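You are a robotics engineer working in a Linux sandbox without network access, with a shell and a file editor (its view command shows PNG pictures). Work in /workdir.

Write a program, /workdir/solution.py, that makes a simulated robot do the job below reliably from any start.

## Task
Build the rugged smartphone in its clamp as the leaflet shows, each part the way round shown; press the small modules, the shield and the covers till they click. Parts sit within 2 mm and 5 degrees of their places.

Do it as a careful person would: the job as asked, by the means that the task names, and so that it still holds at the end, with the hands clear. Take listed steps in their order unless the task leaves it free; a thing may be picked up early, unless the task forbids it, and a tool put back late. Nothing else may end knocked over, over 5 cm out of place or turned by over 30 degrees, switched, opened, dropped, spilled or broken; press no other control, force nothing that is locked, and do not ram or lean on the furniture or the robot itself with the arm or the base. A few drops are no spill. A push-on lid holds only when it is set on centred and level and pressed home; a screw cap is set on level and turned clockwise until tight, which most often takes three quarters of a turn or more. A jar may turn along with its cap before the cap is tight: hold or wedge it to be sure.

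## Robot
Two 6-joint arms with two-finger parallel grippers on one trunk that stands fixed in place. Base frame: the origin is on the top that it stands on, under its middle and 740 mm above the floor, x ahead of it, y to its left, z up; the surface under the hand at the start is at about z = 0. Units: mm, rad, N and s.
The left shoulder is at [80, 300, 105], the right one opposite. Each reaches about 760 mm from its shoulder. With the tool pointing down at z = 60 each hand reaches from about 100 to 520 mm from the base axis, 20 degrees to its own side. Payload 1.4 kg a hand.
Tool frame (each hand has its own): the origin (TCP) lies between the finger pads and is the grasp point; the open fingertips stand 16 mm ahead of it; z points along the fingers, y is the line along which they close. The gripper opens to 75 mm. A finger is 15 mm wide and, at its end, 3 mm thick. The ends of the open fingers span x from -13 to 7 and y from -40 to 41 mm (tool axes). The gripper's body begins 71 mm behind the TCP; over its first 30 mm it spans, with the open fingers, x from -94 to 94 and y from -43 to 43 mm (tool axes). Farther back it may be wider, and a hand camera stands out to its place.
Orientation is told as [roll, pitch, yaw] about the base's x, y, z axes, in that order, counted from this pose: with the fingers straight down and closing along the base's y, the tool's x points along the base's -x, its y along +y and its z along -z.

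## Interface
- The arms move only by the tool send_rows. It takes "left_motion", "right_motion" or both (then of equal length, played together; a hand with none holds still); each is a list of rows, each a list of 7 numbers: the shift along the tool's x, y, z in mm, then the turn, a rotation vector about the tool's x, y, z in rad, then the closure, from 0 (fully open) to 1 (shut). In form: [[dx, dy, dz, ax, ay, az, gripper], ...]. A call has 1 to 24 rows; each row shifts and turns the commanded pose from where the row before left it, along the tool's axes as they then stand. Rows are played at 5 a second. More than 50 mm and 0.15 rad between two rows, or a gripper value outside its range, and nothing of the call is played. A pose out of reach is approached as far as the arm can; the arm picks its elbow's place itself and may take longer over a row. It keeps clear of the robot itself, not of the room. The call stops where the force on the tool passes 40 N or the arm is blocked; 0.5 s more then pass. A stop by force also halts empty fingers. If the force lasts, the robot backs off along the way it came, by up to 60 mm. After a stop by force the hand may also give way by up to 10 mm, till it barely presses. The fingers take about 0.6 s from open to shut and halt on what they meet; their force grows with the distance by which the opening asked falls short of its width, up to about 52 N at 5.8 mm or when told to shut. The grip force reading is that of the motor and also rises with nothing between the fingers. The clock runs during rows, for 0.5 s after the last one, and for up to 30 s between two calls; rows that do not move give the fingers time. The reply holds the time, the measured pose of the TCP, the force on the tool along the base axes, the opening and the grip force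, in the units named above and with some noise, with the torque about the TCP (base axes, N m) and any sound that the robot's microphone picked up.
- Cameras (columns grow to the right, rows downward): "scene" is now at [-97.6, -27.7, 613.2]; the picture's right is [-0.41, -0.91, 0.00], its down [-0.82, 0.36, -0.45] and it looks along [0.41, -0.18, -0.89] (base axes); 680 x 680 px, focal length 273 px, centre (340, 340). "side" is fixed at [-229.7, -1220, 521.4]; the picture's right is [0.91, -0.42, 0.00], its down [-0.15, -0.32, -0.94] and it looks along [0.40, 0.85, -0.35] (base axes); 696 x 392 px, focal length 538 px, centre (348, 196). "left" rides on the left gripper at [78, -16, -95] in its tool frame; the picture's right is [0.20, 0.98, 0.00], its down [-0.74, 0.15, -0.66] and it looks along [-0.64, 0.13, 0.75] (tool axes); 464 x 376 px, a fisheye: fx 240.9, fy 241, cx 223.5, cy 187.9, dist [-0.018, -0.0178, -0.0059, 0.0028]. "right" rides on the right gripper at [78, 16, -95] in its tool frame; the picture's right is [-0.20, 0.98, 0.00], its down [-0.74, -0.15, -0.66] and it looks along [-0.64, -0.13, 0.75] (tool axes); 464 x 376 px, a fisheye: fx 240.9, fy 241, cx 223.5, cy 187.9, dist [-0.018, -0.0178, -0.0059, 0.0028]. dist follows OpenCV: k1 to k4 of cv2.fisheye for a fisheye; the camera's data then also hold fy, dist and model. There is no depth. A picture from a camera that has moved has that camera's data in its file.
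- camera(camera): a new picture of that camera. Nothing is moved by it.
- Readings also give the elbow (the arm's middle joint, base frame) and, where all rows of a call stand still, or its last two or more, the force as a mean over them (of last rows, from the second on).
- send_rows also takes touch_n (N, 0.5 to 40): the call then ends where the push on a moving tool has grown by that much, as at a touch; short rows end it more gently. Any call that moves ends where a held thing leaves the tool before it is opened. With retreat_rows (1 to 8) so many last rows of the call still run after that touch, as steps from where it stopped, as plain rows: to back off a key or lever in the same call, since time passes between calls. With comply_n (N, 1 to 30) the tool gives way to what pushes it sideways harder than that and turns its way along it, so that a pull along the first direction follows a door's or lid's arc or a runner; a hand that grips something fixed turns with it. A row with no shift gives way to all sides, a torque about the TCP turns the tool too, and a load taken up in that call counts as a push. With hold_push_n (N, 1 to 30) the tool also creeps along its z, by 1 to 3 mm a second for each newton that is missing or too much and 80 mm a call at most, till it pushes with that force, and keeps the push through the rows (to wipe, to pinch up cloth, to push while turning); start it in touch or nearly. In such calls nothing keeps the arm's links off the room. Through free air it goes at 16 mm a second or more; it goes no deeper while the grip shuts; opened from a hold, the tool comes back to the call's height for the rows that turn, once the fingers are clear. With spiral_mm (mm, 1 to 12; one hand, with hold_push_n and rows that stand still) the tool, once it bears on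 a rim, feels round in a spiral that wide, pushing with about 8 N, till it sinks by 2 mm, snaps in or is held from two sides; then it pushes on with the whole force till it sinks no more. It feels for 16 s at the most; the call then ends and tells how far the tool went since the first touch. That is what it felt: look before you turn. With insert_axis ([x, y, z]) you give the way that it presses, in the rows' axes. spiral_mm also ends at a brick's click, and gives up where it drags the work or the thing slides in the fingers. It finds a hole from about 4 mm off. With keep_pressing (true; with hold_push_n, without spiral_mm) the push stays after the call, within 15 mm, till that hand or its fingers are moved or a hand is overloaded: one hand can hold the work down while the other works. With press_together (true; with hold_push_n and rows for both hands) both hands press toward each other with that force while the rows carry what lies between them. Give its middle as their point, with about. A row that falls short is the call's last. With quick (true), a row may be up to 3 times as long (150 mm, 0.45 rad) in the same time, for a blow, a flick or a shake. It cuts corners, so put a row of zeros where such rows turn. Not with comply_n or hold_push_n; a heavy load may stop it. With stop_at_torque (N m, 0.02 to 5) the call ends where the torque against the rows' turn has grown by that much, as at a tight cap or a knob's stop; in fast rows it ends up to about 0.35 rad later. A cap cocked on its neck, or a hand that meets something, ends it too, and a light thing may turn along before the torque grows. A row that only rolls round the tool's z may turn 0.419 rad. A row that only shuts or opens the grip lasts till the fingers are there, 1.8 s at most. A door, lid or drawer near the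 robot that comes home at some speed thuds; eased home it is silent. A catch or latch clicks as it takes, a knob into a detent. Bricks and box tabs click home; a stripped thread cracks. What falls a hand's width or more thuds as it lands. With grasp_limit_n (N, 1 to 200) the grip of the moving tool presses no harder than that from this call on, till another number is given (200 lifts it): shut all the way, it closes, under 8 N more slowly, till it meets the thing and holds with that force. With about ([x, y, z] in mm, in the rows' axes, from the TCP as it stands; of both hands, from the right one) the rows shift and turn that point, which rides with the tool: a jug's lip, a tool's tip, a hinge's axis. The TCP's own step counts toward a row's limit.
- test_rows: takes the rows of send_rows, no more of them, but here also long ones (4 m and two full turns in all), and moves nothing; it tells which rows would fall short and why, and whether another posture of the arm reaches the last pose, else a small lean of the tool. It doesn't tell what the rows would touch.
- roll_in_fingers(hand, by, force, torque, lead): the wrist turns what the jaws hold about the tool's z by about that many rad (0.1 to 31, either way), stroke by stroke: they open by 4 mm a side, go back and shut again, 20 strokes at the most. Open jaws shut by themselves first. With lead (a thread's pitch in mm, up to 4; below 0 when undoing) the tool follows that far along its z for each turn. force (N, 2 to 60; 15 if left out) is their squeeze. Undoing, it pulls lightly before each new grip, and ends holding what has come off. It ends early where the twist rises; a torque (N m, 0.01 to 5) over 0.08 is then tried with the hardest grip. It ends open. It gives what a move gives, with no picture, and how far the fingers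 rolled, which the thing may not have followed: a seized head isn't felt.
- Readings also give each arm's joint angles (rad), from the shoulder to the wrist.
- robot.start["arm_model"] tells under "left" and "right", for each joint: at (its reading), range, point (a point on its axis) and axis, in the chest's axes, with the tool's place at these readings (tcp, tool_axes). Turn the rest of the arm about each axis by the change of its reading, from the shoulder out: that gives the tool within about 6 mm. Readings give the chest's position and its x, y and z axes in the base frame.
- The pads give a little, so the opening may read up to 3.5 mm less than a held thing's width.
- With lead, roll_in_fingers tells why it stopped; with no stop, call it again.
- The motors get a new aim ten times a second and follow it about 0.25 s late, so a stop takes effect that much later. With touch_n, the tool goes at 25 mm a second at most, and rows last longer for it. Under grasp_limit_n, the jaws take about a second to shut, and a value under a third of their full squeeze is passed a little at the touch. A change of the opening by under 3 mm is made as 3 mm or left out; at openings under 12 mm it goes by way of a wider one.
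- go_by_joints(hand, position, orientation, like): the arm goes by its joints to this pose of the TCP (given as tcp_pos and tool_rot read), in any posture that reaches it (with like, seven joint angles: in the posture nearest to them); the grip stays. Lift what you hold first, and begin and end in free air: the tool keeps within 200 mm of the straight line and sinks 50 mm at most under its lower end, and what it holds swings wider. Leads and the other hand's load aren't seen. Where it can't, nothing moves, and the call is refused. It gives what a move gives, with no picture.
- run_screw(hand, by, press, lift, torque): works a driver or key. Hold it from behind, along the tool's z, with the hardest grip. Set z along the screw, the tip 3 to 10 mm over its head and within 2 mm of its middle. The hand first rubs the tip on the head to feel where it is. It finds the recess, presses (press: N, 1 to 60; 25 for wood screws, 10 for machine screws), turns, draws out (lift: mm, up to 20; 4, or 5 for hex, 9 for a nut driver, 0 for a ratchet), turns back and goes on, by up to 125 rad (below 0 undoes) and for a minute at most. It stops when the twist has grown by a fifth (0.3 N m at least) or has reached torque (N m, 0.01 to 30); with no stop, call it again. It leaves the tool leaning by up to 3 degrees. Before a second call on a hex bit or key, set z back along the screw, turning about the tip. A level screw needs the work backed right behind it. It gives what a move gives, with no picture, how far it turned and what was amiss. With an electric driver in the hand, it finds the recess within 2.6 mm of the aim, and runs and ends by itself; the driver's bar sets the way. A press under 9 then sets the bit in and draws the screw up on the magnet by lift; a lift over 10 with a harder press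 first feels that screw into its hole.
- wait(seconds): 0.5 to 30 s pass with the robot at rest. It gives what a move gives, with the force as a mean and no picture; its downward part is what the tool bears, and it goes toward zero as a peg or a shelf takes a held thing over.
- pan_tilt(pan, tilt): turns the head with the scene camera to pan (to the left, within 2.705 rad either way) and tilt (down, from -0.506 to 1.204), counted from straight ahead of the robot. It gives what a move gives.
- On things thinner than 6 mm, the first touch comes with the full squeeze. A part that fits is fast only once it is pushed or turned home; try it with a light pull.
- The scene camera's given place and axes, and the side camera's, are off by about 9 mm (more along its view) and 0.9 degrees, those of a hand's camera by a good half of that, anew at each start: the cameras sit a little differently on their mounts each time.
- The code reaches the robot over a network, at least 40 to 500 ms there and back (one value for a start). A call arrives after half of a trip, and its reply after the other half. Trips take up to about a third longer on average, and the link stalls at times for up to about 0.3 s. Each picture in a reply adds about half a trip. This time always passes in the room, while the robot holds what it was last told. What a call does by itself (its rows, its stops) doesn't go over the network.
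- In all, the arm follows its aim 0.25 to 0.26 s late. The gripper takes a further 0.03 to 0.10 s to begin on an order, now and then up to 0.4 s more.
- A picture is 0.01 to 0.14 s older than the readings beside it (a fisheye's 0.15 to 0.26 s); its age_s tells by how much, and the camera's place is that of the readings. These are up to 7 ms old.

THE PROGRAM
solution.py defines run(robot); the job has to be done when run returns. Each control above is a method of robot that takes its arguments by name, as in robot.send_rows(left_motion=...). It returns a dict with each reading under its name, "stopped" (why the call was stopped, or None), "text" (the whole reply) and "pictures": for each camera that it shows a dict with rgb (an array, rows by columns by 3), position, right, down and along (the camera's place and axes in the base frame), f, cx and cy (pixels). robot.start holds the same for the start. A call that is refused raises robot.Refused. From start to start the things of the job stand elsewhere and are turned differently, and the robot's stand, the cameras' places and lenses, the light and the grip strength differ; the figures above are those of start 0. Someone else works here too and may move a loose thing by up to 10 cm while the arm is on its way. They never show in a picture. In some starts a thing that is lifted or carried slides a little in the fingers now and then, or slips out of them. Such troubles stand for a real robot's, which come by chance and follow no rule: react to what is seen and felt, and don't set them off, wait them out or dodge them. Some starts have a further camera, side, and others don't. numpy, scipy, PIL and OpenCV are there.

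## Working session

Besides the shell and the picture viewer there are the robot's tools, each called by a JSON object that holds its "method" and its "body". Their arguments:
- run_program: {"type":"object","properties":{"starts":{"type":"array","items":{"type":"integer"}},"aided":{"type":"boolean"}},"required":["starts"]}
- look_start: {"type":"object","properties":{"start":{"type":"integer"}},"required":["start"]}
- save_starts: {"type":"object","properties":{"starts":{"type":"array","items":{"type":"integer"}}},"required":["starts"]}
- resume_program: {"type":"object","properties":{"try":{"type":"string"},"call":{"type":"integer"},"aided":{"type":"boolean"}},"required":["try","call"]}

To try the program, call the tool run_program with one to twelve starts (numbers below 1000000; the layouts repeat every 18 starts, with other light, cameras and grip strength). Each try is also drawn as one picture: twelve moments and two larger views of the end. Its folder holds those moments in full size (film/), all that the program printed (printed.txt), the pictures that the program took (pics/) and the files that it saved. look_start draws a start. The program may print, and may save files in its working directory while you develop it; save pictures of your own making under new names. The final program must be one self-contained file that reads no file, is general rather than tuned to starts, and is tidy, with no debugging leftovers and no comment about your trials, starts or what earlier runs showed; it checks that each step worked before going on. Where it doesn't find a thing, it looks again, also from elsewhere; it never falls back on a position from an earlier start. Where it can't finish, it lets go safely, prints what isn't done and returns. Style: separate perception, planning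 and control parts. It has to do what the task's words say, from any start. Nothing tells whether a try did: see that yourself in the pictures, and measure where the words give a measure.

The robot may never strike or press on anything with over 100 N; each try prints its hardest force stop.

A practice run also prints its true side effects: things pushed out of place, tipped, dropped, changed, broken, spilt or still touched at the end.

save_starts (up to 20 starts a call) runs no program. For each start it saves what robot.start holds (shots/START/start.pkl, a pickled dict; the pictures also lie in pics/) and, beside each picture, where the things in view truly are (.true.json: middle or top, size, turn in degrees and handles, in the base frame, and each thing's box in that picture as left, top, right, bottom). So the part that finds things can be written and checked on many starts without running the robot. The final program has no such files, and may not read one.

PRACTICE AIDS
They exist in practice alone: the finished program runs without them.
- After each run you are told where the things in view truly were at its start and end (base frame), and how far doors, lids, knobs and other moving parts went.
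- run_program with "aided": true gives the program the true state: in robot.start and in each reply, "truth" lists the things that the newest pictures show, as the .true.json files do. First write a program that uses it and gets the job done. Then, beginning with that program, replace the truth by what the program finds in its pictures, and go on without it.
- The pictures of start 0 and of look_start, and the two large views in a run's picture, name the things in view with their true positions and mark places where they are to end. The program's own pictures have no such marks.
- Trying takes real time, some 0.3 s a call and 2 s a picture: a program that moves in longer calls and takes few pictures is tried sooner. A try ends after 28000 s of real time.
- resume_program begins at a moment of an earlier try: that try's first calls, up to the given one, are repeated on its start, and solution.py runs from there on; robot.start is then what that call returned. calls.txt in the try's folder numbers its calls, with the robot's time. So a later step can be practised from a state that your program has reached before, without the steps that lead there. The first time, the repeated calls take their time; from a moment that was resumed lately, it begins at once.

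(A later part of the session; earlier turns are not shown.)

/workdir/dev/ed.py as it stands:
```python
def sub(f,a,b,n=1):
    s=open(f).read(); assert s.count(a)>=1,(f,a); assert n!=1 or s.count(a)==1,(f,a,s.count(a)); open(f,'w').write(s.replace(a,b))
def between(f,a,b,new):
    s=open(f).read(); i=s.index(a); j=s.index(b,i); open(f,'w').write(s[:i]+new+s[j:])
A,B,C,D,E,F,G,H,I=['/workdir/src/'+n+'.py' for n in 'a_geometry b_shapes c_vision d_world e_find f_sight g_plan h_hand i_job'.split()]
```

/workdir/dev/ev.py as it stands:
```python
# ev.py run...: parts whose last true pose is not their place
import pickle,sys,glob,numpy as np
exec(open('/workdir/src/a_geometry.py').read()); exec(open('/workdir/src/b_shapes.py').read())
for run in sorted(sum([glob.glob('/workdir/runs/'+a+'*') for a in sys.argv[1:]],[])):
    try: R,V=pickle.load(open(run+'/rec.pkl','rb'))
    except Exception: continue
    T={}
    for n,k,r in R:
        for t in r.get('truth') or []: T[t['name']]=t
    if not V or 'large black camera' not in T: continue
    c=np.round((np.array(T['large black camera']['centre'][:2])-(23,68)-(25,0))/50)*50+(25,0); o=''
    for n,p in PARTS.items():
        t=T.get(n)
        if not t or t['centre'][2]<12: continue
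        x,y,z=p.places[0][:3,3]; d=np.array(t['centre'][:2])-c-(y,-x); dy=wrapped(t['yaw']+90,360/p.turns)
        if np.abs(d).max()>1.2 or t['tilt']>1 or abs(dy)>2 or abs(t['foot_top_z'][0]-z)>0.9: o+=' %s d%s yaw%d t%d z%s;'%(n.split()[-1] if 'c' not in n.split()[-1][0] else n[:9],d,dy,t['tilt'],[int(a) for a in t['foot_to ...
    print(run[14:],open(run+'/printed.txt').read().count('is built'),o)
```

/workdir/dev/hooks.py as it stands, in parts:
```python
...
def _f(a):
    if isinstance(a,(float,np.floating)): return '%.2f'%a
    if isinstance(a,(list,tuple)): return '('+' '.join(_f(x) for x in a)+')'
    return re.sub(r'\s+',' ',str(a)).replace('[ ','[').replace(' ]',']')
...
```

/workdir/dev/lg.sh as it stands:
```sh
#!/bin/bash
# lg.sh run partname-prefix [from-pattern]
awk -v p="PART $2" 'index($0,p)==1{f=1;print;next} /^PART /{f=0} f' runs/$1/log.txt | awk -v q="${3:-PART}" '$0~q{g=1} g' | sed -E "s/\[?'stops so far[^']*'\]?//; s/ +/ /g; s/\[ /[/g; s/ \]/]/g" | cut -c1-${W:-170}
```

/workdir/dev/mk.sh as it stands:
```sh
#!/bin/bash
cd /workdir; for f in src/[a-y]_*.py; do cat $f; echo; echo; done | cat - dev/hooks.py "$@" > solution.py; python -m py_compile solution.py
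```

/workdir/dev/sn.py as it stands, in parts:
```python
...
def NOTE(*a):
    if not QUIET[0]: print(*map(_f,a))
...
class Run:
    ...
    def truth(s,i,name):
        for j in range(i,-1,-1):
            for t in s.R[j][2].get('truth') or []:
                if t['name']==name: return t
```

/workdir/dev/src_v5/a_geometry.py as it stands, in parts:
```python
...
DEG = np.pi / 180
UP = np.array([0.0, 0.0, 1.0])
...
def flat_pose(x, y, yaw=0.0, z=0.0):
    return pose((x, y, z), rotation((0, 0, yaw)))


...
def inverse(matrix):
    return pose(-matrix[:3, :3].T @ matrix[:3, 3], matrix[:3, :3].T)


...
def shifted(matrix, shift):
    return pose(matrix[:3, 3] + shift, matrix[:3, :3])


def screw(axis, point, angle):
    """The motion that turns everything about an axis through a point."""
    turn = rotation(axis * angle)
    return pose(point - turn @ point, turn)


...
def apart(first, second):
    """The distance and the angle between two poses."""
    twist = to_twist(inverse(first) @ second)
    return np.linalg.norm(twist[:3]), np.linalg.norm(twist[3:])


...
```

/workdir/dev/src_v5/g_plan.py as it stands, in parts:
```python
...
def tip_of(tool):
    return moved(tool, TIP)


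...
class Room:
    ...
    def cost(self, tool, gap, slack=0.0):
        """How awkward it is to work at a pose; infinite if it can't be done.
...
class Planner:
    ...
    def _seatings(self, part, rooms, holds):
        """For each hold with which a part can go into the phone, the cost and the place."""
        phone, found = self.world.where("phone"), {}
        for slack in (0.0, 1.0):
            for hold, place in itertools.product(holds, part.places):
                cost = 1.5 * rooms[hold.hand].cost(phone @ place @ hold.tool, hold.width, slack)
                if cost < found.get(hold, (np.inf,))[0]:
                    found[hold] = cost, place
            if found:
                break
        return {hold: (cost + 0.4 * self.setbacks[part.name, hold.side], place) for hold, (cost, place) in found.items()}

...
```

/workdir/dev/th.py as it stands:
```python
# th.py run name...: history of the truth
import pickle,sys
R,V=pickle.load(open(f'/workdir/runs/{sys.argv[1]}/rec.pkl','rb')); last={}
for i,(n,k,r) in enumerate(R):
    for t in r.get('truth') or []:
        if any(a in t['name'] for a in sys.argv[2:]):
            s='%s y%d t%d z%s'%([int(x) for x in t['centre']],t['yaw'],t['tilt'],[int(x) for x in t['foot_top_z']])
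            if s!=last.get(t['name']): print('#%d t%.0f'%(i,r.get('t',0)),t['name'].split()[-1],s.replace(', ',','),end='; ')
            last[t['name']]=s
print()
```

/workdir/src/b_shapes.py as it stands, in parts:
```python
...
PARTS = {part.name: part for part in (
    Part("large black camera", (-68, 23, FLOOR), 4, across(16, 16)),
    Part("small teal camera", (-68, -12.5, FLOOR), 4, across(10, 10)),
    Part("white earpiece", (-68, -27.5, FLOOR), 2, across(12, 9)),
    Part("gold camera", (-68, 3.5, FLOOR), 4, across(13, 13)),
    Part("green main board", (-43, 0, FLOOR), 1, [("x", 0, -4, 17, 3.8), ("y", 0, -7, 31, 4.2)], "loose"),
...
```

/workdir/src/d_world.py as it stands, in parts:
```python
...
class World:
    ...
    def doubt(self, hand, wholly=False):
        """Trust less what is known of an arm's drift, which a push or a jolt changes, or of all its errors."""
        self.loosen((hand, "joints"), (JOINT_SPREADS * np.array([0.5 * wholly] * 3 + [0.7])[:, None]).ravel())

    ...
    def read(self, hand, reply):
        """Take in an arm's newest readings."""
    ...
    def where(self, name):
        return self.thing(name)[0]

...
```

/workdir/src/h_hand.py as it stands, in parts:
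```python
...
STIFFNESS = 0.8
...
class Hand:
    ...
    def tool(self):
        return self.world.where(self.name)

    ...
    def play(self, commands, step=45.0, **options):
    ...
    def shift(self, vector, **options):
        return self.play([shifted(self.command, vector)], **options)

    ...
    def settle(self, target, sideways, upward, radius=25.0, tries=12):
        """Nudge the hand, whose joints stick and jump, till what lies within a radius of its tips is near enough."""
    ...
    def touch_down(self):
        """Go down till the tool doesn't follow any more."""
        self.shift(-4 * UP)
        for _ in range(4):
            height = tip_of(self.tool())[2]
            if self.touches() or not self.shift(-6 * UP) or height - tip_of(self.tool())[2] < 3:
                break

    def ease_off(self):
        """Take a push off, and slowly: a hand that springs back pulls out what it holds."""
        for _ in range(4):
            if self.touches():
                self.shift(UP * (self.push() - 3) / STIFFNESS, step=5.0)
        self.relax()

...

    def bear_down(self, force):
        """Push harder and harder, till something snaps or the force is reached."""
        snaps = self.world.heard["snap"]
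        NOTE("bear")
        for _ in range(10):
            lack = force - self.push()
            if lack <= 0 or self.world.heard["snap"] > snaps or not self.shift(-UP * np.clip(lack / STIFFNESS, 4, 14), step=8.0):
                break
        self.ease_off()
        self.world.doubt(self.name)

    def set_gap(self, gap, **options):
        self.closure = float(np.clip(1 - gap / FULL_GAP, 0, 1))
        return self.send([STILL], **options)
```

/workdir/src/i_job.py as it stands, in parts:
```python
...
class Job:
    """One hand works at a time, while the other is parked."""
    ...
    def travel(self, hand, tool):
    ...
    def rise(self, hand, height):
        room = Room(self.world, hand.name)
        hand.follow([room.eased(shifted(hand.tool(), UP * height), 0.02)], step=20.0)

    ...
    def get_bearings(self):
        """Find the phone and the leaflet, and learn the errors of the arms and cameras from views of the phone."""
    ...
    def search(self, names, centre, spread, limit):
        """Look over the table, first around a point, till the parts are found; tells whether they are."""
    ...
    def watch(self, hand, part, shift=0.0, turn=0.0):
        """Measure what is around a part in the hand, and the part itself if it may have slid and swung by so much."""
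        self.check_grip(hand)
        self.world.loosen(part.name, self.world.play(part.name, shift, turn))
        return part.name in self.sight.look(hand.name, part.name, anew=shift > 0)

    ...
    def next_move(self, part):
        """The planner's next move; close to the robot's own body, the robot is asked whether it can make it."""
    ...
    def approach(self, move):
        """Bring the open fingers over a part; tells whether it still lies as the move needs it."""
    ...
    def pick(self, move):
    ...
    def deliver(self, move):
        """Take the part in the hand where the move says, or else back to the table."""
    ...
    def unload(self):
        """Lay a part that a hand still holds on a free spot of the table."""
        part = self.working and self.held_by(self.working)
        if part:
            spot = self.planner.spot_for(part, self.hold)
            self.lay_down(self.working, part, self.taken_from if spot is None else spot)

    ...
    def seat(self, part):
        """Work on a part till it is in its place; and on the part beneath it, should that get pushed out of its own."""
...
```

{"method": "run_program", "body": {"starts": [29,43,50,52,53,45], "aided": true}}

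```text
start 29: the program ran to its end; ended at 1611 s after 1090 calls; force stops 0; side effects: none; picture: runs/024_start29/film.png
truly, at the start (base frame, mm): green main board middle [345.0, 225.0, 4.0], turned -167.0 degrees; silver battery middle [160.0, 230.0, 5.0], turned -76.0 degrees; large black camera middle [214.0, 103.0, 4.0], turned 54.0 degrees; gold camera middle [249.0, 139.0, 4.0], turned -163.0 degrees; small teal camera middle [443.0, 39.0, 4.0], turned 55.0 degrees; white earpiece middle [318.0, 126.0, 4.0], turned -122.0 degrees; loudspeaker middle [312.0, -103.0, 4.0], turned 71.0 degrees; blue charging module middle [279.0, 69.0, 4.0], turned -140.0 degrees; yellow card reader middle [462.0, 136.0, 3.0], turned -151.0 degrees; silver buzzer middle [404.0, 184.0, 3.0], turned 30.0 degrees; red headphone jack middle [128.0, -157.0, 4.0], turned -17.0 degrees; black camera cover middle [107.0, 14.0, 7.0], turned -139.0 degrees; grey speaker cover middle [475.0, -224.0, 7.0], turned 126.0 degrees; orange battery door middle [289.0, -394.0, 7.0], turned -1.0 degrees; copper shield middle [283.0, 15.0, 3.0], turned -94.0 degrees; leaflet middle [622.0, 66.0, 133.0], turned -90.0 degrees
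truly, at the end (base frame, mm): green main board middle [375.0, 93.0, 22.0], turned -90.0 degrees; silver battery middle [375.0, 47.0, 23.0], turned -90.0 degrees; large black camera middle [398.0, 118.0, 23.0], turned -90.0 degrees; gold camera middle [378.0, 118.0, 23.0], turned -90.0 degrees; white earpiece middle [347.0, 118.0, 22.0], turned -90.0 degrees; loudspeaker middle [395.0, -6.0, 22.0], turned 91.0 degrees; blue charging module middle [368.0, -20.0, 22.0], turned -90.0 degrees; yellow card reader middle [370.0, 4.0, 21.0], turned -180.0 degrees; silver buzzer middle [349.0, 3.0, 21.0], turned 90.0 degrees; black camera cover middle [375.0, 104.0, 28.0], turned -90.0 degrees; grey speaker cover middle [375.0, -7.0, 28.0], turned -91.0 degrees; orange battery door middle [375.0, 47.0, 28.0], turned 90.0 degrees; copper shield middle [368.0, 93.0, 24.0], turned -90.0 degrees
Setback: no good grip on the white earpiece.
Setback: the orange battery door did not go in.
Setback: the orange battery door did not go in.
Setback: the orange battery door did not go in.
Setback: the orange battery door did not go in.
Setback: the orange battery door did not go in.
The phone is built.
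calls 1091 pics 262 cpu 241

start 43: the program ran to its end; ended at 1075 s after 802 calls; force stops 0; side effects: none; picture: runs/024_start43/film.png
truly, at the start (base frame, mm): green main board middle [223.0, -198.0, 4.0], turned -106.0 degrees; silver battery middle [97.0, -51.0, 5.0], turned -173.0 degrees; large black camera middle [275.0, 36.0, 4.0], turned -110.0 degrees; gold camera middle [353.0, 112.0, 4.0], turned 3.0 degrees; small teal camera middle [426.0, -57.0, 4.0], turned -7.0 degrees; white earpiece middle [178.0, 58.0, 4.0], turned -92.0 degrees; loudspeaker middle [239.0, -510.0, 4.0], turned 81.0 degrees; blue charging module middle [399.0, -258.0, 4.0], turned 22.0 degrees; yellow card reader middle [300.0, -535.0, 3.0], turned -68.0 degrees; silver buzzer middle [350.0, 1.0, 3.0], turned 96.0 degrees; red headphone jack middle [159.0, -327.0, 4.0], turned -45.0 degrees; black camera cover middle [412.0, -486.0, 7.0], turned -109.0 degrees; grey speaker cover middle [91.0, -465.0, 7.0], turned 27.0 degrees; orange battery door middle [390.0, -670.0, 7.0], turned 140.0 degrees; copper shield middle [189.0, -39.0, 3.0], turned -64.0 degrees; leaflet middle [574.0, -200.0, 133.0], turned -90.0 degrees
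truly, at the end (base frame, mm): green main board middle [325.0, -157.0, 22.0], turned -90.0 degrees; silver battery middle [325.0, -203.0, 23.0], turned -90.0 degrees; large black camera middle [348.0, -132.0, 23.0], turned 0.0 degrees; gold camera middle [328.0, -132.0, 23.0], turned -90.0 degrees; small teal camera middle [312.0, -132.0, 23.0], turned -90.0 degrees; white earpiece middle [297.0, -132.0, 22.0], turned 90.0 degrees; loudspeaker middle [345.0, -256.0, 22.0], turned 90.0 degrees; blue charging module middle [318.0, -270.0, 22.0], turned -90.0 degrees; yellow card reader middle [320.0, -246.0, 21.0], turned 0.0 degrees; red headphone jack middle [298.0, -269.0, 22.0], turned -90.0 degrees; black camera cover middle [325.0, -146.0, 28.0], turned -90.0 degrees; grey speaker cover middle [325.0, -257.0, 28.0], turned -90.0 degrees; orange battery door middle [325.0, -203.0, 28.0], turned 90.0 degrees; copper shield middle [318.0, -157.0, 24.0], turned 90.0 degrees; leaflet middle [574.0, -200.0, 133.0], turned -90.0 degrees
Setback: the copper shield did not go in.
The phone is built.
calls 803 pics 209 cpu 218

start 50: the program ran to its end; ended at 1228 s after 869 calls; force stops 1, the hardest at 40 N; side effects: none; picture: runs/024_start50/film.png
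truly, at the start (base frame, mm): green main board middle [397.0, 30.0, 4.0], turned 8.0 degrees; silver battery middle [233.0, 367.0, 5.0], turned 161.0 degrees; large black camera middle [185.0, 271.0, 4.0], turned 96.0 degrees; gold camera middle [82.0, 2.0, 4.0], turned 108.0 degrees; small teal camera middle [189.0, 174.0, 4.0], turned 103.0 degrees; white earpiece middle [259.0, 104.0, 4.0], turned 125.0 degrees; loudspeaker middle [108.0, 111.0, 4.0], turned 36.0 degrees; blue charging module middle [367.0, 200.0, 4.0], turned 135.0 degrees; yellow card reader middle [275.0, -100.0, 3.0], turned 98.0 degrees; silver buzzer middle [118.0, 53.0, 3.0], turned -8.0 degrees; red headphone jack middle [417.0, 86.0, 4.0], turned 160.0 degrees; black camera cover middle [486.0, -256.0, 7.0], turned -42.0 degrees; grey speaker cover middle [116.0, -161.0, 7.0], turned 107.0 degrees; orange battery door middle [342.0, -279.0, 7.0], turned -10.0 degrees; copper shield middle [241.0, 223.0, 3.0], turned -120.0 degrees; leaflet middle [574.0, 50.0, 133.0], turned -90.0 degrees
truly, at the end (base frame, mm): green main board middle [325.0, 93.0, 22.0], turned -90.0 degrees; silver battery middle [325.0, 47.0, 23.0], turned -90.0 degrees; large black camera middle [348.0, 118.0, 23.0], turned 88.0 degrees; gold camera middle [328.0, 118.0, 23.0], turned 180.0 degrees; small teal camera middle [312.0, 118.0, 23.0], turned 93.0 degrees; white earpiece middle [297.0, 118.0, 22.0], turned 90.0 degrees; loudspeaker middle [345.0, -6.0, 22.0], turned -90.0 degrees; blue charging module middle [318.0, -20.0, 22.0], turned 90.0 degrees; yellow card reader middle [320.0, 4.0, 21.0], turned 0.0 degrees; silver buzzer middle [299.0, 3.0, 21.0], turned 90.0 degrees; red headphone jack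 middle [298.0, -19.0, 22.0], turned 89.0 degrees; black camera cover middle [325.0, 104.0, 28.0], turned -90.0 degrees; grey speaker cover middle [325.0, -7.0, 28.0], turned -90.0 degrees; orange battery door middle [325.0, 47.0, 28.0], turned -91.0 degrees; copper shield middle [318.0, 93.0, 24.0], turned -90.0 degrees
The phone is built.
calls 870 pics 206 cpu 177

start 52: the program ran to its end; ended at 1143 s after 823 calls; force stops 0; side effects: none; picture: runs/024_start52/film.png
truly, at the start (base frame, mm): green main board middle [212.0, 320.0, 4.0], turned -9.0 degrees; silver battery middle [288.0, -19.0, 5.0], turned -94.0 degrees; large black camera middle [303.0, 148.0, 4.0], turned 142.0 degrees; gold camera middle [280.0, 88.0, 4.0], turned -90.0 degrees; small teal camera middle [212.0, -51.0, 4.0], turned 10.0 degrees; white earpiece middle [456.0, -195.0, 4.0], turned -122.0 degrees; loudspeaker middle [462.0, 26.0, 4.0], turned 19.0 degrees; blue charging module middle [579.0, -309.0, 4.0], turned 35.0 degrees; yellow card reader middle [461.0, -123.0, 3.0], turned 111.0 degrees; silver buzzer middle [232.0, -383.0, 3.0], turned 69.0 degrees; red headphone jack middle [133.0, 201.0, 4.0], turned 21.0 degrees; black camera cover middle [214.0, -283.0, 7.0], turned -9.0 degrees; grey speaker cover middle [337.0, -236.0, 7.0], turned -146.0 degrees; orange battery door middle [372.0, -450.0, 7.0], turned 148.0 degrees; copper shield middle [478.0, 265.0, 3.0], turned 63.0 degrees; leaflet middle [624.0, -50.0, 133.0], turned -90.0 degrees
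truly, at the end (base frame, mm): silver battery middle [375.0, -53.0, 23.0], turned -90.0 degrees; large black camera middle [398.0, 18.0, 23.0], turned 0.0 degrees; gold camera middle [378.0, 18.0, 23.0], turned -1.0 degrees; small teal camera middle [362.0, 18.0, 23.0], turned 0.0 degrees; white earpiece middle [347.0, 18.0, 22.0], turned -89.0 degrees; loudspeaker middle [395.0, -106.0, 22.0], turned 90.0 degrees; blue charging module middle [368.0, -120.0, 22.0], turned 89.0 degrees; yellow card reader middle [370.0, -96.0, 21.0], turned -179.0 degrees; silver buzzer middle [349.0, -97.0, 21.0], turned 90.0 degrees; red headphone jack middle [348.0, -119.0, 22.0], turned 90.0 degrees; black camera cover middle [375.0, 4.0, 28.0], turned -90.0 degrees; grey speaker cover middle [375.0, -107.0, 28.0], turned -89.0 degrees; orange battery door middle [375.0, -53.0, 28.0], turned -89.0 degrees; copper shield middle [368.0, -7.0, 24.0], turned 90.0 degrees
The phone is built.
calls 824 pics 186 cpu 176

start 53: the program ran to its end; ended at 1320 s after 880 calls; force stops 0; side effects: none; picture: runs/024_start53/film.png
truly, at the start (base frame, mm): green main board middle [294.0, 186.0, 4.0], turned -144.0 degrees; silver battery middle [197.0, 377.0, 5.0], turned 135.0 degrees; large black camera middle [424.0, 209.0, 4.0], turned 70.0 degrees; gold camera middle [384.0, 270.0, 4.0], turned 137.0 degrees; small teal camera middle [464.0, -54.0, 4.0], turned 178.0 degrees; white earpiece middle [468.0, 77.0, 4.0], turned 102.0 degrees; loudspeaker middle [377.0, -149.0, 4.0], turned 5.0 degrees; blue charging module middle [207.0, 194.0, 4.0], turned -18.0 degrees; yellow card reader middle [382.0, -103.0, 3.0], turned -45.0 degrees; silver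 buzzer middle [461.0, -246.0, 3.0], turned -5.0 degrees; red headphone jack middle [294.0, -33.0, 4.0], turned -58.0 degrees; black camera cover middle [253.0, -321.0, 7.0], turned -63.0 degrees; grey speaker cover middle [254.0, -118.0, 7.0], turned -109.0 degrees; orange battery door middle [387.0, -316.0, 7.0], turned 26.0 degrees; copper shield middle [412.0, 371.0, 3.0], turned -81.0 degrees; leaflet middle [592.0, 59.0, 133.0], turned -88.0 degrees
truly, at the end (base frame, mm): green main board middle [375.0, 93.0, 22.0], turned -90.0 degrees; silver battery middle [375.0, 47.0, 23.0], turned -90.0 degrees; large black camera middle [398.0, 118.0, 23.0], turned -90.0 degrees; gold camera middle [378.0, 118.0, 23.0], turned 91.0 degrees; loudspeaker middle [395.0, -6.0, 22.0], turned -90.0 degrees; blue charging module middle [368.0, -20.0, 22.0], turned 90.0 degrees; yellow card reader middle [370.0, 4.0, 21.0], turned -90.0 degrees; black camera cover middle [375.0, 104.0, 28.0], turned -90.0 degrees; grey speaker cover middle [375.0, -7.0, 28.0], turned -90.0 degrees; orange battery door middle [375.0, 47.0, 28.0], turned 90.0 degrees; copper shield middle [368.0, 93.0, 24.0], turned -90.0 degrees
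Setback: the blue charging module did not go in.
Setback: the orange battery door did not go in.
The phone is built.
calls 881 pics 212 cpu 188

start 45: the program ran to its end; ended at 1237 s after 880 calls; force stops 0; side effects: none; picture: runs/024_start45/film.png
truly, at the start (base frame, mm): green main board middle [273.0, -204.0, 4.0], turned -143.0 degrees; silver battery middle [272.0, 16.0, 5.0], turned -117.0 degrees; large black camera middle [478.0, 150.0, 4.0], turned 180.0 degrees; gold camera middle [308.0, 123.0, 4.0], turned -123.0 degrees; small teal camera middle [431.0, -78.0, 4.0], turned -68.0 degrees; loudspeaker middle [306.0, -103.0, 4.0], turned -152.0 degrees; blue charging module middle [404.0, -249.0, 4.0], turned 56.0 degrees; yellow card reader middle [208.0, -255.0, 3.0], turned -4.0 degrees; silver buzzer middle [136.0, 78.0, 3.0], turned 27.0 degrees; red headphone jack middle [396.0, -321.0, 4.0], turned 147.0 degrees; black camera cover middle [561.0, -353.0, 7.0], turned 0.0 degrees; grey speaker cover middle [268.0, -393.0, 7.0], turned -85.0 degrees; orange battery door middle [238.0, -521.0, 7.0], turned -83.0 degrees; copper shield middle [361.0, 71.0, 3.0], turned -139.0 degrees; leaflet middle [609.0, -32.0, 133.0], turned -91.0 degrees
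truly, at the end (base frame, mm): green main board middle [375.0, -57.0, 22.0], turned -90.0 degrees; silver battery middle [375.0, -103.0, 23.0], turned -90.0 degrees; large black camera middle [398.0, -32.0, 23.0], turned 180.0 degrees; loudspeaker middle [395.0, -156.0, 22.0], turned 90.0 degrees; blue charging module middle [368.0, -170.0, 22.0], turned -90.0 degrees; yellow card reader middle [370.0, -146.0, 21.0], turned -90.0 degrees; silver buzzer middle [349.0, -147.0, 21.0], turned 90.0 degrees; red headphone jack middle [348.0, -169.0, 22.0], turned 90.0 degrees; black camera cover middle [375.0, -46.0, 28.0], turned -90.0 degrees; grey speaker cover middle [375.0, -157.0, 28.0], turned -90.0 degrees; orange battery door middle [375.0, -103.0, 28.0], turned 91.0 degrees; copper shield middle [368.0, -57.0, 24.0], turned -89.0 degrees
Setback: the white earpiece is not where it was.
Setback: no good grip on the loudspeaker.
Setback: no good grip on the loudspeaker.
Setback: no good grip on the loudspeaker.
Setback: no good grip on the loudspeaker.
Setback: the orange battery door did not go in.
Setback: the orange battery door did not go in.
The phone is built.
calls 881 pics 227 cpu 196
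```

```bash
cd /workdir; python dev/st.py 024; python dev/ev.py 024; for r in runs/024*; do echo -n "$r snaps $(grep -o 'snap' $r/log.txt | wc -l) pops $(grep -o 'pop' $r/log.txt | wc -l) | "; done; echo; python dev/shl.py door 024 | cut -c1-300
```

```text
29   larC:pS smaC:pS earp:p!pS golC:psb* boar:pss shie:pb* jack:psb* modu:psb* loud:pS buzz:dpsb* read:pS batt:ps blaV:psb* greV:psb* door:pss!pss!pss!pss!pss!pS*
43   larC:pS smaC:psS earp:psb* golC:dpSb* boar:ps shie:p!pb* jack:####pS modu:psb* loud:psb* buzz:pS read:pSSb* batt:dps blaV:pS greV:psb* door:pSb*
45   larC:dpS smaC:pS earp:p!psb* golC:pS boar:ps shie:pb* jack:pS modu:pS loud:p!p!p!p!dpsb* buzz:pS read:pS batt:ps blaV:psb* greV:pS door:pss!pss!psb*
50   larC:pS smaC:pS earp:pS golC:psbsb<pop, pop>[the force on ]psbsbPb*PbPb*Pb* boar:ps shie:pb* jack:pS modu:pS loud:psb* buzz:pS read:psb* batt:ps blaV:dpsb* greV:##dpS door:pS
52   larC:pS smaC:pS earp:psb* golC:pS boar:pss shie:pb* jack:dpsb* modu:pS loud:dppsb* buzz:pS read:psb* batt:ps blaV:psb* greV:psb* door:pSbSbPb*
53   larC:pS smaC:dpS earp:pS golC:pS boar:ps shie:pb* jack:psb* modu:prs!psb* loud:pS buzz:pS read:pS batt:ps blaV:dpS greV:pS door:dpss!pSbS
024_start29 1 
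024_start43 1 
024_start45 1 
024_start50 1  small tea d[-0.5  0. ] yaw3 t0 z[18, 27];
024_start52 1 
024_start53 1 
runs/024_start29 snaps 14 pops 1 | runs/024_start43 snaps 13 pops 0 | runs/024_start45 snaps 13 pops 0 | runs/024_start50 snaps 15 pops 2 | runs/024_start52 snaps 13 pops 0 | runs/024_start53 snaps 13 pops 0 | 
024_29 ry-0.24 ly0.00 ly0.00  (0,1 t0 z11-26)>(0,1 t6 z1-21) (2,0 t1 z9-24)>(0,0 t2 z7-24) (0,0 t1 z10-25)>(1,2 t3 z5-23) (0,0 t0 z10-25)>(1,1 t1 z6-21) (-1,0 t0 z10-24)>(-2,2 t2 z5-23) (0,0 t1 z9-23)>(1,0 t3 z4-23) (0,-1 t0 z10-24)>(3,1 t3 z5-22) (0,-1 t0 z11-25)>(1,0 t0 z7-21) (0,0 t1 z
024_43 rx0.00  (0,0 t0 z10-24)>(0,0 t0 z2-16)
024_45 rx0.00 ry0.00 rx0.00  (-1,0 t0 z9-24)>(-1,0 t1 z6-22) (-1,0 t0 z10-25)>(-1,-1 t3 z5-22) (0,1 t0 z10-25)>(-1,2 t1 z6-21) (-1,0 t0 z9-24)>(0,1 t0 z7-22) (0,0 t0 z9-24)>(0,0 t1 z0-15)
024_50 rx-0.12  (0,0 t0 z10-24)>(0,0 t0 z0-14)*
024_52 ry0.00  (0,0 t0 z10-24)>(0,0 t1 z2-17) (1,1 t1 z11-27)>(0,0 t0 z2-16)
024_53 ly0.00 ly0.00  (-1,0 t1 z11-26)>(0,0 t2 z0-16) (-1,0 t1 z9-25)>(-1,1 t3 z4-24) (0,0 t0 z10-24)>(0,0 t2 z2-18) (-1,0 t1 z10-26)>(0,0 t0 z0-14)*
```

```bash
cd /workdir && W=140 dev/lg.sh 024_start29 "orange" | grep -E "MOVE|grip|spiral|misfit|HEARD|secure|press|room" | tail -42; python dev/th.py 024_start29 grey | tr ';' '\n' | tail -4; python dev/th.py 024_start29 "black camera cover" | tr ';' '\n' | tail -3
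```

```text
misfit orange battery door 1.89 2.90 4.85 TRUE [376.0, 47.0] yaw 90.0 tilt 6 z [22.0, 43.0]
room 2.65 57.64
 r t1143.1 n2 [0. 0. 0.] spiral_mm tip [373.18 30.97 37.44] F (1.60 2.00 10.50) gap 43.00 
misfit orange battery door 2.49 8.24 2.90 TRUE [375.0, 47.0] yaw 91.0 tilt 2 z [28.0, 45.0]
MOVE orange battery door (left y 0) 0.00 place
grip orange battery door [-0.28 -0.36 0.52] -1.00
room 3.73 74.00
 l t1210.7 n2 [0. 0. 0.] spiral_mm tip [375.2 27.96 36.4] F (0.60 -0.80 9.80) gap 43.00 
misfit orange battery door 2.06 6.64 2.30 TRUE [377.0, 46.0] yaw -91.0 tilt 2 z [26.0, 43.0]
room 3.57 76.05
 l t1239.1 n2 [0. 0. 0.] spiral_mm tip [374.14 28.44 36.93] F (-3.90 4.90 7.80) gap 43.00 
misfit orange battery door 1.04 6.98 0.81 TRUE [375.0, 47.0] yaw -91.0 tilt 1 z [28.0, 42.0]
MOVE orange battery door (left y 2) 0.00 place
grip orange battery door [-0.48 0.24 0.16] -1.00
room 3.57 74.06
 l t1304.1 n2 [0. 0. 0.] spiral_mm tip [374.68 28.98 37.] F (3.20 -2.10 11.20) gap 43.00 
misfit orange battery door 3.82 6.50 1.93 TRUE [376.0, 49.0] yaw 92.0 tilt 3 z [26.0, 43.0]
room 3.42 73.17
 l t1335.6 n2 [0. 0. 0.] spiral_mm tip [374.41 28.2 36.48] F (2.80 -6.30 11.00) gap 43.00 
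misfit orange battery door 2.41 6.14 3.16 TRUE [375.0, 46.0] yaw 89.0 tilt 3 z [25.0, 43.0]
MOVE orange battery door (left x 3) -0.12 place
grip orange battery door [-0.42 0.62 0.45] -0.90
room 3.94 76.12
 l t1396.3 n2 [0. 0. 0.] spiral_mm tip [375.82 28.44 36.54] F (-4.90 1.20 6.70) gap 17.10 
misfit orange battery door 2.66 5.27 2.73 TRUE [376.0, 45.0] yaw 90.0 tilt 3 z [26.0, 43.0]
room 3.52 75.00
 l t1422.9 n2 [0. 0. 0.] spiral_mm tip [373.48 27.96 38.] F (-4.20 4.80 7.50) gap 17.10 
misfit orange battery door 1.54 7.23 0.23 TRUE [375.0, 45.0] yaw 89.0 tilt 0 z [28.0, 42.0]
MOVE orange battery door (left x 1) -0.12 place
grip orange battery door [0.27 -0.5 -0.06] -0.90
room 3.55 75.30
 l t1491.1 n2 [0. 0. 0.] spiral_mm tip [373.78 28.81 36.81] F (-1.10 1.10 7.80) gap 17.10 
misfit orange battery door 2.50 6.15 2.97 TRUE [375.0, 45.0] yaw -91.0 tilt 3 z [26.0, 43.0]
room 3.34 74.62
 l t1520.9 n2 [0. 0. 0.] spiral_mm tip [373.66 27.47 36.61] F (0.00 1.10 9.70) gap 17.10 
misfit orange battery door 2.04 6.26 2.85 TRUE [376.0, 45.0] yaw -90.0 tilt 3 z [26.0, 42.0]
MOVE orange battery door (right x 3) -0.12 place
grip orange battery door [0.2 0.14 -0.75] -0.90
room 2.97 75.04
 r t1602.7 n2 [0. 0. 0.] spiral_mm tip [373.24 30.93 29.58] F (3.90 5.80 3.00) gap 17.10 STOP it sank and bears again, or is held from two s
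HEARD go_by_joints snap
misfit orange battery door 0.35 -0.03 0.03 TRUE [375.0, 47.0] yaw 90.0 tilt 0 z [21.0, 35.0]
 #741 t1051 cover [375,-7,28] y-90 t1 z[21,36]
 #742 t1053 cover [375,-7,28] y-90 t0 z[21,35]
 #1085 t1603 cover [375,-7,28] y-91 t0 z[21,35]
 
 #699 t987 cover [375,104,28] y-90 t1 z[21,35]
 #700 t988 cover [375,104,28] y-90 t0 z[21,35]
 
```

```bash
cd /workdir && W=150 dev/lg.sh 024_start50 "gold" | grep -v "^ fit \|taken" | grep -A32 -m1 spiral | cut -c1-135; python dev/th.py 024_start50 teal | tr ';' '\n' | tail -7 | tr '\n' ';'
```

```text
 l t307.5 n2 [0. 0. 0.] spiral_mm tip [324.55 111.14 21.62] F (-4.40 -2.10 9.30) gap 11.80 
 l t308.5 n2 [3.19 -0.44 -7.19] tip [324.82 111.85 22.25] F (-2.00 -5.00 4.00) gap 11.80 
look left gold camera #175
misfit gold camera 0.89 1.08 10.16 TRUE [328.0, 118.0] yaw 177.0 tilt 10 z [19.0, 30.0]
bear
 l t312.1 n2 [-7.63 0.79 11.71] tip [323.02 105.94 23.75] F (-3.20 3.40 9.70) gap 11.80 
 l t313.1 n2 [-7.63 0.79 11.71] tip [322.77 105.83 22.48] F (-3.80 9.10 13.40) gap 11.80 
 l t314.1 n2 [-7.63 0.79 11.71] tip [322.02 99.63 21.71] F (-2.00 12.90 18.60) gap 11.80 
 l t315.1 n2 [-7.63 0.79 11.71] tip [321.41 96.59 20.96] F (-6.20 17.70 26.40) gap 11.80 
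 l t315.9 n1 [-3.13 0.32 4.81] tip [320.63 95.09 20.6] F (-9.60 14.70 25.70) gap 11.80 
 l t316.7 n1 [-3.61 0.37 5.54] tip [319.62 93.49 19.15] F (-9.00 14.40 27.60) gap 11.80 
 l t317.5 n1 [-2.31 0.24 3.56] tip [319.57 93.46 18.75] F (-11.80 16.60 33.00) gap 11.80 
 l t319.8 n8 [20.43 -2.11 -31.38] tip [321.2 93.19 22.44] F (-2.30 3.20 10.50) gap 11.80 
 l t320.8 n2 [5.11 -0.53 -7.84] tip [322.13 94.41 22.95] F (0.00 0.10 4.70) gap 11.80 
 l t322.4 n1 [9.22 -1.16 -8.24] tip [320.88 93.44 32.66] F (0.50 0.20 -2.10) gap 11.80 
look left gold camera #187
room 2.25 56.32
 l t325.5 n3 [-4.64 -1.71 -10.42] tip [325.01 105.9 36.77] F (0.60 -0.20 -1.20) gap 11.80 
look left gold camera #189
 l t327.5 n1 [-2.99 0.12 6.36] tip [326.02 105.97 31.36] F (-1.00 0.60 -1.00) gap 11.80 
 l t328.3 n1 [-1.11 0.97 1.11] tip [326.02 105.84 29.3] F (0.80 -1.20 0.60) gap 11.80 
 l t329.1 n1 [-0.41 0.88 -0.34] tip [325.84 106.21 29.31] F (0.40 -0.80 -0.60) gap 11.80 
 l t330.1 n1 [-0.19 0.72 -0.22] tip [324.51 106.71 28.92] F (-0.20 -0.40 0.20) gap 11.80 
look left gold camera #194
 l t332.1 n1 [0.22 -0.61 -0.31] tip [323.2 106.98 28.] F (0.10 -0.10 -0.30) gap 11.80 
 l t332.9 n1 [0.59 -1.09 -0.64] tip [324.29 106.59 28.56] F (0.20 -0.30 0.20) gap 11.80 
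 l t350.9 n2 [0. 0. 0.] spiral_mm tip [323.57 109.52 21.15] F (-2.90 -4.00 8.80) gap 11.80 
 l t351.9 n2 [3.03 -0.45 -6.57] tip [324.18 110.28 21.49] F (0.10 -5.70 5.10) gap 11.80 
look left gold camera #200
misfit gold camera 1.30 0.65 11.28 TRUE [328.0, 118.0] yaw 177.0 tilt 8 z [20.0, 31.0]
bear
 l t355.3 n2 [-7.85 1.39 11.51] tip [323.86 105.25 23.35] F (-5.50 1.30 7.00) gap 11.80 
 l t356.3 n2 [-7.85 1.39 11.51] tip [323.68 105.11 22.39] F (-4.60 9.80 15.20) gap 11.80 
 #186 t322 camera [312,118,23] y89 t0 z[18,27]; #209 t364 camera [312,118,24] y93 t0 z[19,28]; #338 t522 camera [313,118,24] y93 t2 z[19,28]; #339 t522 camera [313,118,23] y93 t2 z[18,27]; #340 t524 camera [313,118,23] y93 t0 z[18,27]; #341 t524 camera [312,118,23] y93 t0 z[18,27]; ;
```

```bash
cd /workdir && grep -n "pop" runs/024_start29/log.txt | cut -c1-160; cat > /tmp/e4.py <<'E'
exec(open('/workdir/dev/ed.py').read())
sub(G,'''                cost = 1.5 * rooms[hold.hand].cost(phone @ place @ hold.tool, hold.width, slack)
''','''                cost = 1.5 * rooms[hold.hand].cost(phone @ place @ hold.tool, hold.width, slack) + 6 * max(abs(hold.tilt) - 0.25, 0)
''')
sub(G,'''        """For each hold with which a part can go into the phone, the cost and the place."""''','''        """For each hold with which a part can go into the phone, the cost and the place. A leaning hand skids when it presses."""''')
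between(H,'    def bear_down(self, force):','    def set_gap(','''    def bear_down(self, force):
        """Push harder and harder, till something snaps, the force is reached or the fingertips skid."""
        snaps, start = self.world.heard["snap"], tip_of(self.tool())
        NOTE("bear")
        for _ in range(10):
            lack, skid = force - self.push(), np.hypot(*(tip_of(self.tool()) - start)[:2])
            if lack <= 0 or skid > 5 or self.world.heard["snap"] > snaps:
                break
            if not self.shift(-UP * np.clip(lack / STIFFNESS, 4, 14), step=8.0):
                break
        self.ease_off()
        self.world.doubt(self.name)

''')
E
python /tmp/e4.py; cat > dev/exp_door.py <<'E'

# experiment: offer the door repeatedly under different protocols
def build(s):
    w=s.world; s.get_bearings(); dr=PARTS['orange battery door']; pre=[PARTS[n] for n in ('silver battery','black camera cover','grey speaker cover')]
    s.search([p.name for p in pre+[dr]],w.where('phone')[:3,3],300,24)
    for p in pre: s.seat(p)
    T=lambda n:(lambda t:'%s y%d t%d z%d'%(np.array(t['centre'][:2],int),t['yaw'],t['tilt'],t['foot_top_z'][0]-21))(s.robot.truth[n])
    done=0
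    while done<len(PROT):
        try:
            move=s.next_move(dr)
            if not s.approach(move): continue
            s.pick(move)
            if move.spot is not None: s.deliver(move); continue
            hand=s.hands[move.hold.hand]; print(move.hold.side,move.hold.tilt)
            while done<len(PROT):
                side,push,yaw=PROT[done]
                at=lambda lift: shifted(w.where('phone')@move.place@flat_pose(0,0,yaw*DEG),UP*lift)@inverse(w.values[dr.name])
                s.travel(hand,at(dr.depth+18)) if tip_of(hand.tool())[2]>70 or apart(hand.tool(),at(10))[0]>30 else None
                s.watch(hand,dr,0.3,0.02)
                hand.settle(at(dr.depth+9),1,2); s.watch(hand,dr); hand.settle(at(dr.depth+4),0.8,1.2); s.watch(hand,dr)
                along=side*w.where('phone')[:3,0]
                tgt=screw(np.cross(UP,along),tip_of(at(dr.depth+3)),0.04)@shifted(at(dr.depth+3),-1.8*along)
                hand.settle(tgt,0.7,1.0,40); o=T(dr.name)
                hand.touch_down(); o+=' > '+T(dr.name)
                hand.shift(push*along-3*UP,step=4.0); o+=' > '+T(dr.name)+' F'+_f(hand.reply[hand.name+'_contact_force'])
                hand.play([screw(np.cross(UP,along),tip_of(hand.command),-0.04)@shifted(hand.command,-0.6*push*along-4*UP)],4.0); o+=' > '+T(dr.name)
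                hand.ease_off(); done+=1
                print(side,push,yaw,o,dict(w.heard)); s.watch(hand,dr,0.3,0.04)
                s.rise(hand,dr.depth+10); s.watch(hand,dr,0.3,0.02)
                if done==4 or s.robot.truth[dr.name]['tilt']>4: s.planner.setbacks[dr.name,move.hold.side]+=3; s.unload(); break
        except Setback as e: print(e); s.unload()
Job.build=build
PROT=[(1,14,0),(-1,14,0),(1,14,1.2),(-1,14,-1.2),(1,14,0),(-1,14,0),(1,20,-1.2),(-1,20,1.2)]
E
dev/mk.sh dev/exp_door.py
```

```text
3290:  r t1602.7 n2 [0. 0. 0.] spiral_mm tip [373.24 30.93 29.58] F (3.90 5.80 3.00) gap 17.10 STOP it sank and bears again, or is held from two sides; the comm
```

{"method": "run_program", "body": {"starts": [29,45], "aided": true}}

```text
start 29: the program ran to its end; ended at 563 s after 401 calls; force stops 0; side effects: none; picture: runs/025_start29/film.png
truly, at the start (base frame, mm): green main board middle [345.0, 225.0, 4.0], turned -167.0 degrees; silver battery middle [160.0, 230.0, 5.0], turned -76.0 degrees; large black camera middle [214.0, 103.0, 4.0], turned 54.0 degrees; gold camera middle [249.0, 139.0, 4.0], turned -163.0 degrees; small teal camera middle [443.0, 39.0, 4.0], turned 55.0 degrees; white earpiece middle [318.0, 126.0, 4.0], turned -122.0 degrees; loudspeaker middle [312.0, -103.0, 4.0], turned 71.0 degrees; blue charging module middle [279.0, 69.0, 4.0], turned -140.0 degrees; yellow card reader middle [462.0, 136.0, 3.0], turned -151.0 degrees; silver buzzer middle [404.0, 184.0, 3.0], turned 30.0 degrees; red headphone jack middle [128.0, -157.0, 4.0], turned -17.0 degrees; black camera cover middle [107.0, 14.0, 7.0], turned -139.0 degrees; grey speaker cover middle [475.0, -224.0, 7.0], turned 126.0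 degrees; orange battery door middle [289.0, -394.0, 7.0], turned -1.0 degrees; copper shield middle [283.0, 15.0, 3.0], turned -94.0 degrees; leaflet middle [622.0, 66.0, 133.0], turned -90.0 degrees
truly, at the end (base frame, mm): green main board middle [345.0, 225.0, 4.0], turned -167.0 degrees; silver battery middle [375.0, 47.0, 23.0], turned -90.0 degrees; large black camera middle [214.0, 103.0, 4.0], turned 54.0 degrees; gold camera middle [249.0, 139.0, 4.0], turned -163.0 degrees; white earpiece middle [318.0, 126.0, 4.0], turned -122.0 degrees; loudspeaker middle [312.0, -103.0, 4.0], turned 71.0 degrees; blue charging module middle [279.0, 69.0, 4.0], turned -140.0 degrees; yellow card reader middle [462.0, 136.0, 3.0], turned -151.0 degrees; silver buzzer middle [404.0, 184.0, 3.0], turned 30.0 degrees; red headphone jack middle [128.0, -157.0, 4.0], turned -17.0 degrees; black camera cover middle [375.0, 104.0, 28.0], turned -90.0 degrees; grey speaker cover middle [375.0, -7.0, 28.0], turned -90.0 degrees; orange battery door middle [170.0, 38.0, 7.0], turned 3.0 degrees; copper shield middle [283.0, 15.0, 3.0], turned -94.0 degrees
('right', 'y', 0) -0.24
1 14 0 [374  48] y90 t2 z10 > [375  49] y90 t3 z5 > [375  48] y90 t5 z4 F(2.70 4.90 3.20) > [375  48] y90 t3 z5 {'snap': 2}
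-1 14 0 [376  44] y90 t3 z10 > [376  44] y90 t3 z5 > [376  47] y90 t4 z3 F(-2.60 -5.10 1.30) > [376  47] y90 t2 z6 {'snap': 2}
1 14 1.2 [375  49] y92 t2 z11 > [374  48] y92 t2 z6 > [374  48] y92 t5 z4 F(-3.20 -1.60 1.30) > [375  47] y91 t2 z5 {'snap': 2}
-1 14 -1.2 [375  44] y89 t3 z8 > [374  43] y89 t3 z5 > [377  47] y89 t4 z4 F(-2.30 -4.90 0.00) > [375  47] y89 t1 z0 {'snap': 2}
('left', 'y', 0) 0.0
1 14 0 [375  50] y-90 t2 z10 > [376  49] y-90 t2 z5 > [375  47] y-90 t4 z0 F(-5.50 7.90 -0.40) > [375  47] y-90 t2 z0 {'snap': 2}
-1 14 0 [375  46] y-90 t2 z11 > [376  45] y-90 t2 z5 > [376  46] y-90 t5 z4 F(2.20 -4.60 6.20) > [376  46] y-90 t3 z5 {'snap': 2}
1 20 -1.2 [375  49] y-91 t3 z9 > [375  49] y-91 t3 z5 > [375  47] y-90 t6 z0 F(-4.70 8.60 -0.10) > [375  47] y-90 t2 z0 {'snap': 2}
-1 20 1.2 [376  46] y-89 t2 z10 > [376  46] y-89 t2 z5 > [378  47] y-90 t5 z0 F(1.40 -6.00 2.50) > [377  47] y-90 t2 z0 {'snap': 2}
The phone is built.
calls 402 pics 101 cpu 125

start 45: the program ran to its end; ended at 689 s after 481 calls; force stops 0; side effects: none; picture: runs/025_start45/film.png
truly, at the start (base frame, mm): green main board middle [273.0, -204.0, 4.0], turned -143.0 degrees; silver battery middle [272.0, 16.0, 5.0], turned -117.0 degrees; large black camera middle [478.0, 150.0, 4.0], turned 180.0 degrees; gold camera middle [308.0, 123.0, 4.0], turned -123.0 degrees; small teal camera middle [431.0, -78.0, 4.0], turned -68.0 degrees; loudspeaker middle [306.0, -103.0, 4.0], turned -152.0 degrees; blue charging module middle [404.0, -249.0, 4.0], turned 56.0 degrees; yellow card reader middle [208.0, -255.0, 3.0], turned -4.0 degrees; silver buzzer middle [136.0, 78.0, 3.0], turned 27.0 degrees; red headphone jack middle [396.0, -321.0, 4.0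], turned 147.0 degrees; black camera cover middle [561.0, -353.0, 7.0], turned 0.0 degrees; grey speaker cover middle [268.0, -393.0, 7.0], turned -85.0 degrees; orange battery door middle [238.0, -521.0, 7.0], turned -83.0 degrees; copper shield middle [361.0, 71.0, 3.0], turned -139.0 degrees; leaflet middle [609.0, -32.0, 133.0], turned -91.0 degrees
truly, at the end (base frame, mm): green main board middle [273.0, -204.0, 4.0], turned -143.0 degrees; silver battery middle [375.0, -103.0, 23.0], turned -90.0 degrees; large black camera middle [478.0, 150.0, 4.0], turned 180.0 degrees; gold camera middle [308.0, 123.0, 4.0], turned -123.0 degrees; white earpiece middle [223.0, -88.0, 4.0], turned 72.0 degrees; loudspeaker middle [306.0, -103.0, 4.0], turned -152.0 degrees; blue charging module middle [404.0, -249.0, 4.0], turned 56.0 degrees; yellow card reader middle [208.0, -255.0, 3.0], turned -4.0 degrees; silver buzzer middle [136.0, 78.0, 3.0], turned 27.0 degrees; red headphone jack middle [396.0, -321.0, 4.0], turned 147.0 degrees; black camera cover middle [375.0, -46.0, 28.0], turned -90.0 degrees; grey speaker cover middle [375.0, -157.0, 28.0], turned -89.0 degrees; orange battery door middle [262.0, -25.0, 7.0], turned 0.0 degrees; copper shield middle [361.0, 71.0, 3.0], turned -139.0 degrees
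Setback: the silver battery slipped out of the fingers.
Setback: the silver battery is not where it was.
Setback: the silver battery is not where it was.
Setback: the silver battery is not where it was.
('right', 'x', 1) 0.0
1 14 0 [ 375 -101] y-90 t2 z10 > [ 375 -101] y-90 t2 z5 > [ 375 -103] y-90 t4 z4 F(2.00 2.10 4.30) > [ 375 -103] y-90 t2 z5 {'snap': 2}
-1 14 0 [ 376 -105] y-90 t2 z10 > [ 376 -104] y-90 t2 z5 > [ 375 -103] y-90 t4 z0 F(-2.00 -3.70 -0.10) > [ 375 -103] y-90 t1 z0 {'snap': 2}
1 14 1.2 [ 375 -101] y-88 t2 z8 > [ 376 -101] y-88 t2 z5 > [ 376 -103] y-89 t5 z4 F(1.10 1.80 2.90) > [ 375 -103] y-89 t2 z0 {'snap': 2}
-1 14 -1.2 [ 376 -104] y-91 t2 z10 > [ 376 -105] y-91 t2 z5 > [ 375 -103] y-91 t4 z4 F(-1.50 -4.10 3.40) > [ 375 -103] y-91 t2 z5 {'snap': 2}
('right', 'y', 0) 0.0
1 14 0 [ 376 -102] y90 t2 z10 > [ 375 -102] y90 t2 z5 > [ 375 -103] y90 t4 z4 F(0.70 2.00 4.70) > [ 375 -103] y90 t2 z5 {'snap': 2}
-1 14 0 [ 375 -105] y90 t3 z9 > [ 374 -106] y90 t3 z5 > [ 375 -103] y90 t4 z0 F(3.90 0.90 2.20) > [ 375 -103] y90 t2 z0 {'snap': 2}
1 20 -1.2 [ 375 -102] y89 t2 z9 > [ 375 -101] y89 t2 z5 > [ 375 -103] y90 t5 z4 F(-0.20 4.20 6.00) > [ 375 -103] y90 t2 z5 {'snap': 2}
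-1 20 1.2 [ 375 -105] y91 t2 z9 > [ 376 -104] y91 t2 z5 > [ 375 -103] y91 t6 z4 F(-2.60 -5.20 2.10) > [ 375 -103] y91 t2 z4 {'snap': 2}
The phone is built.
calls 482 pics 124 cpu 165
```

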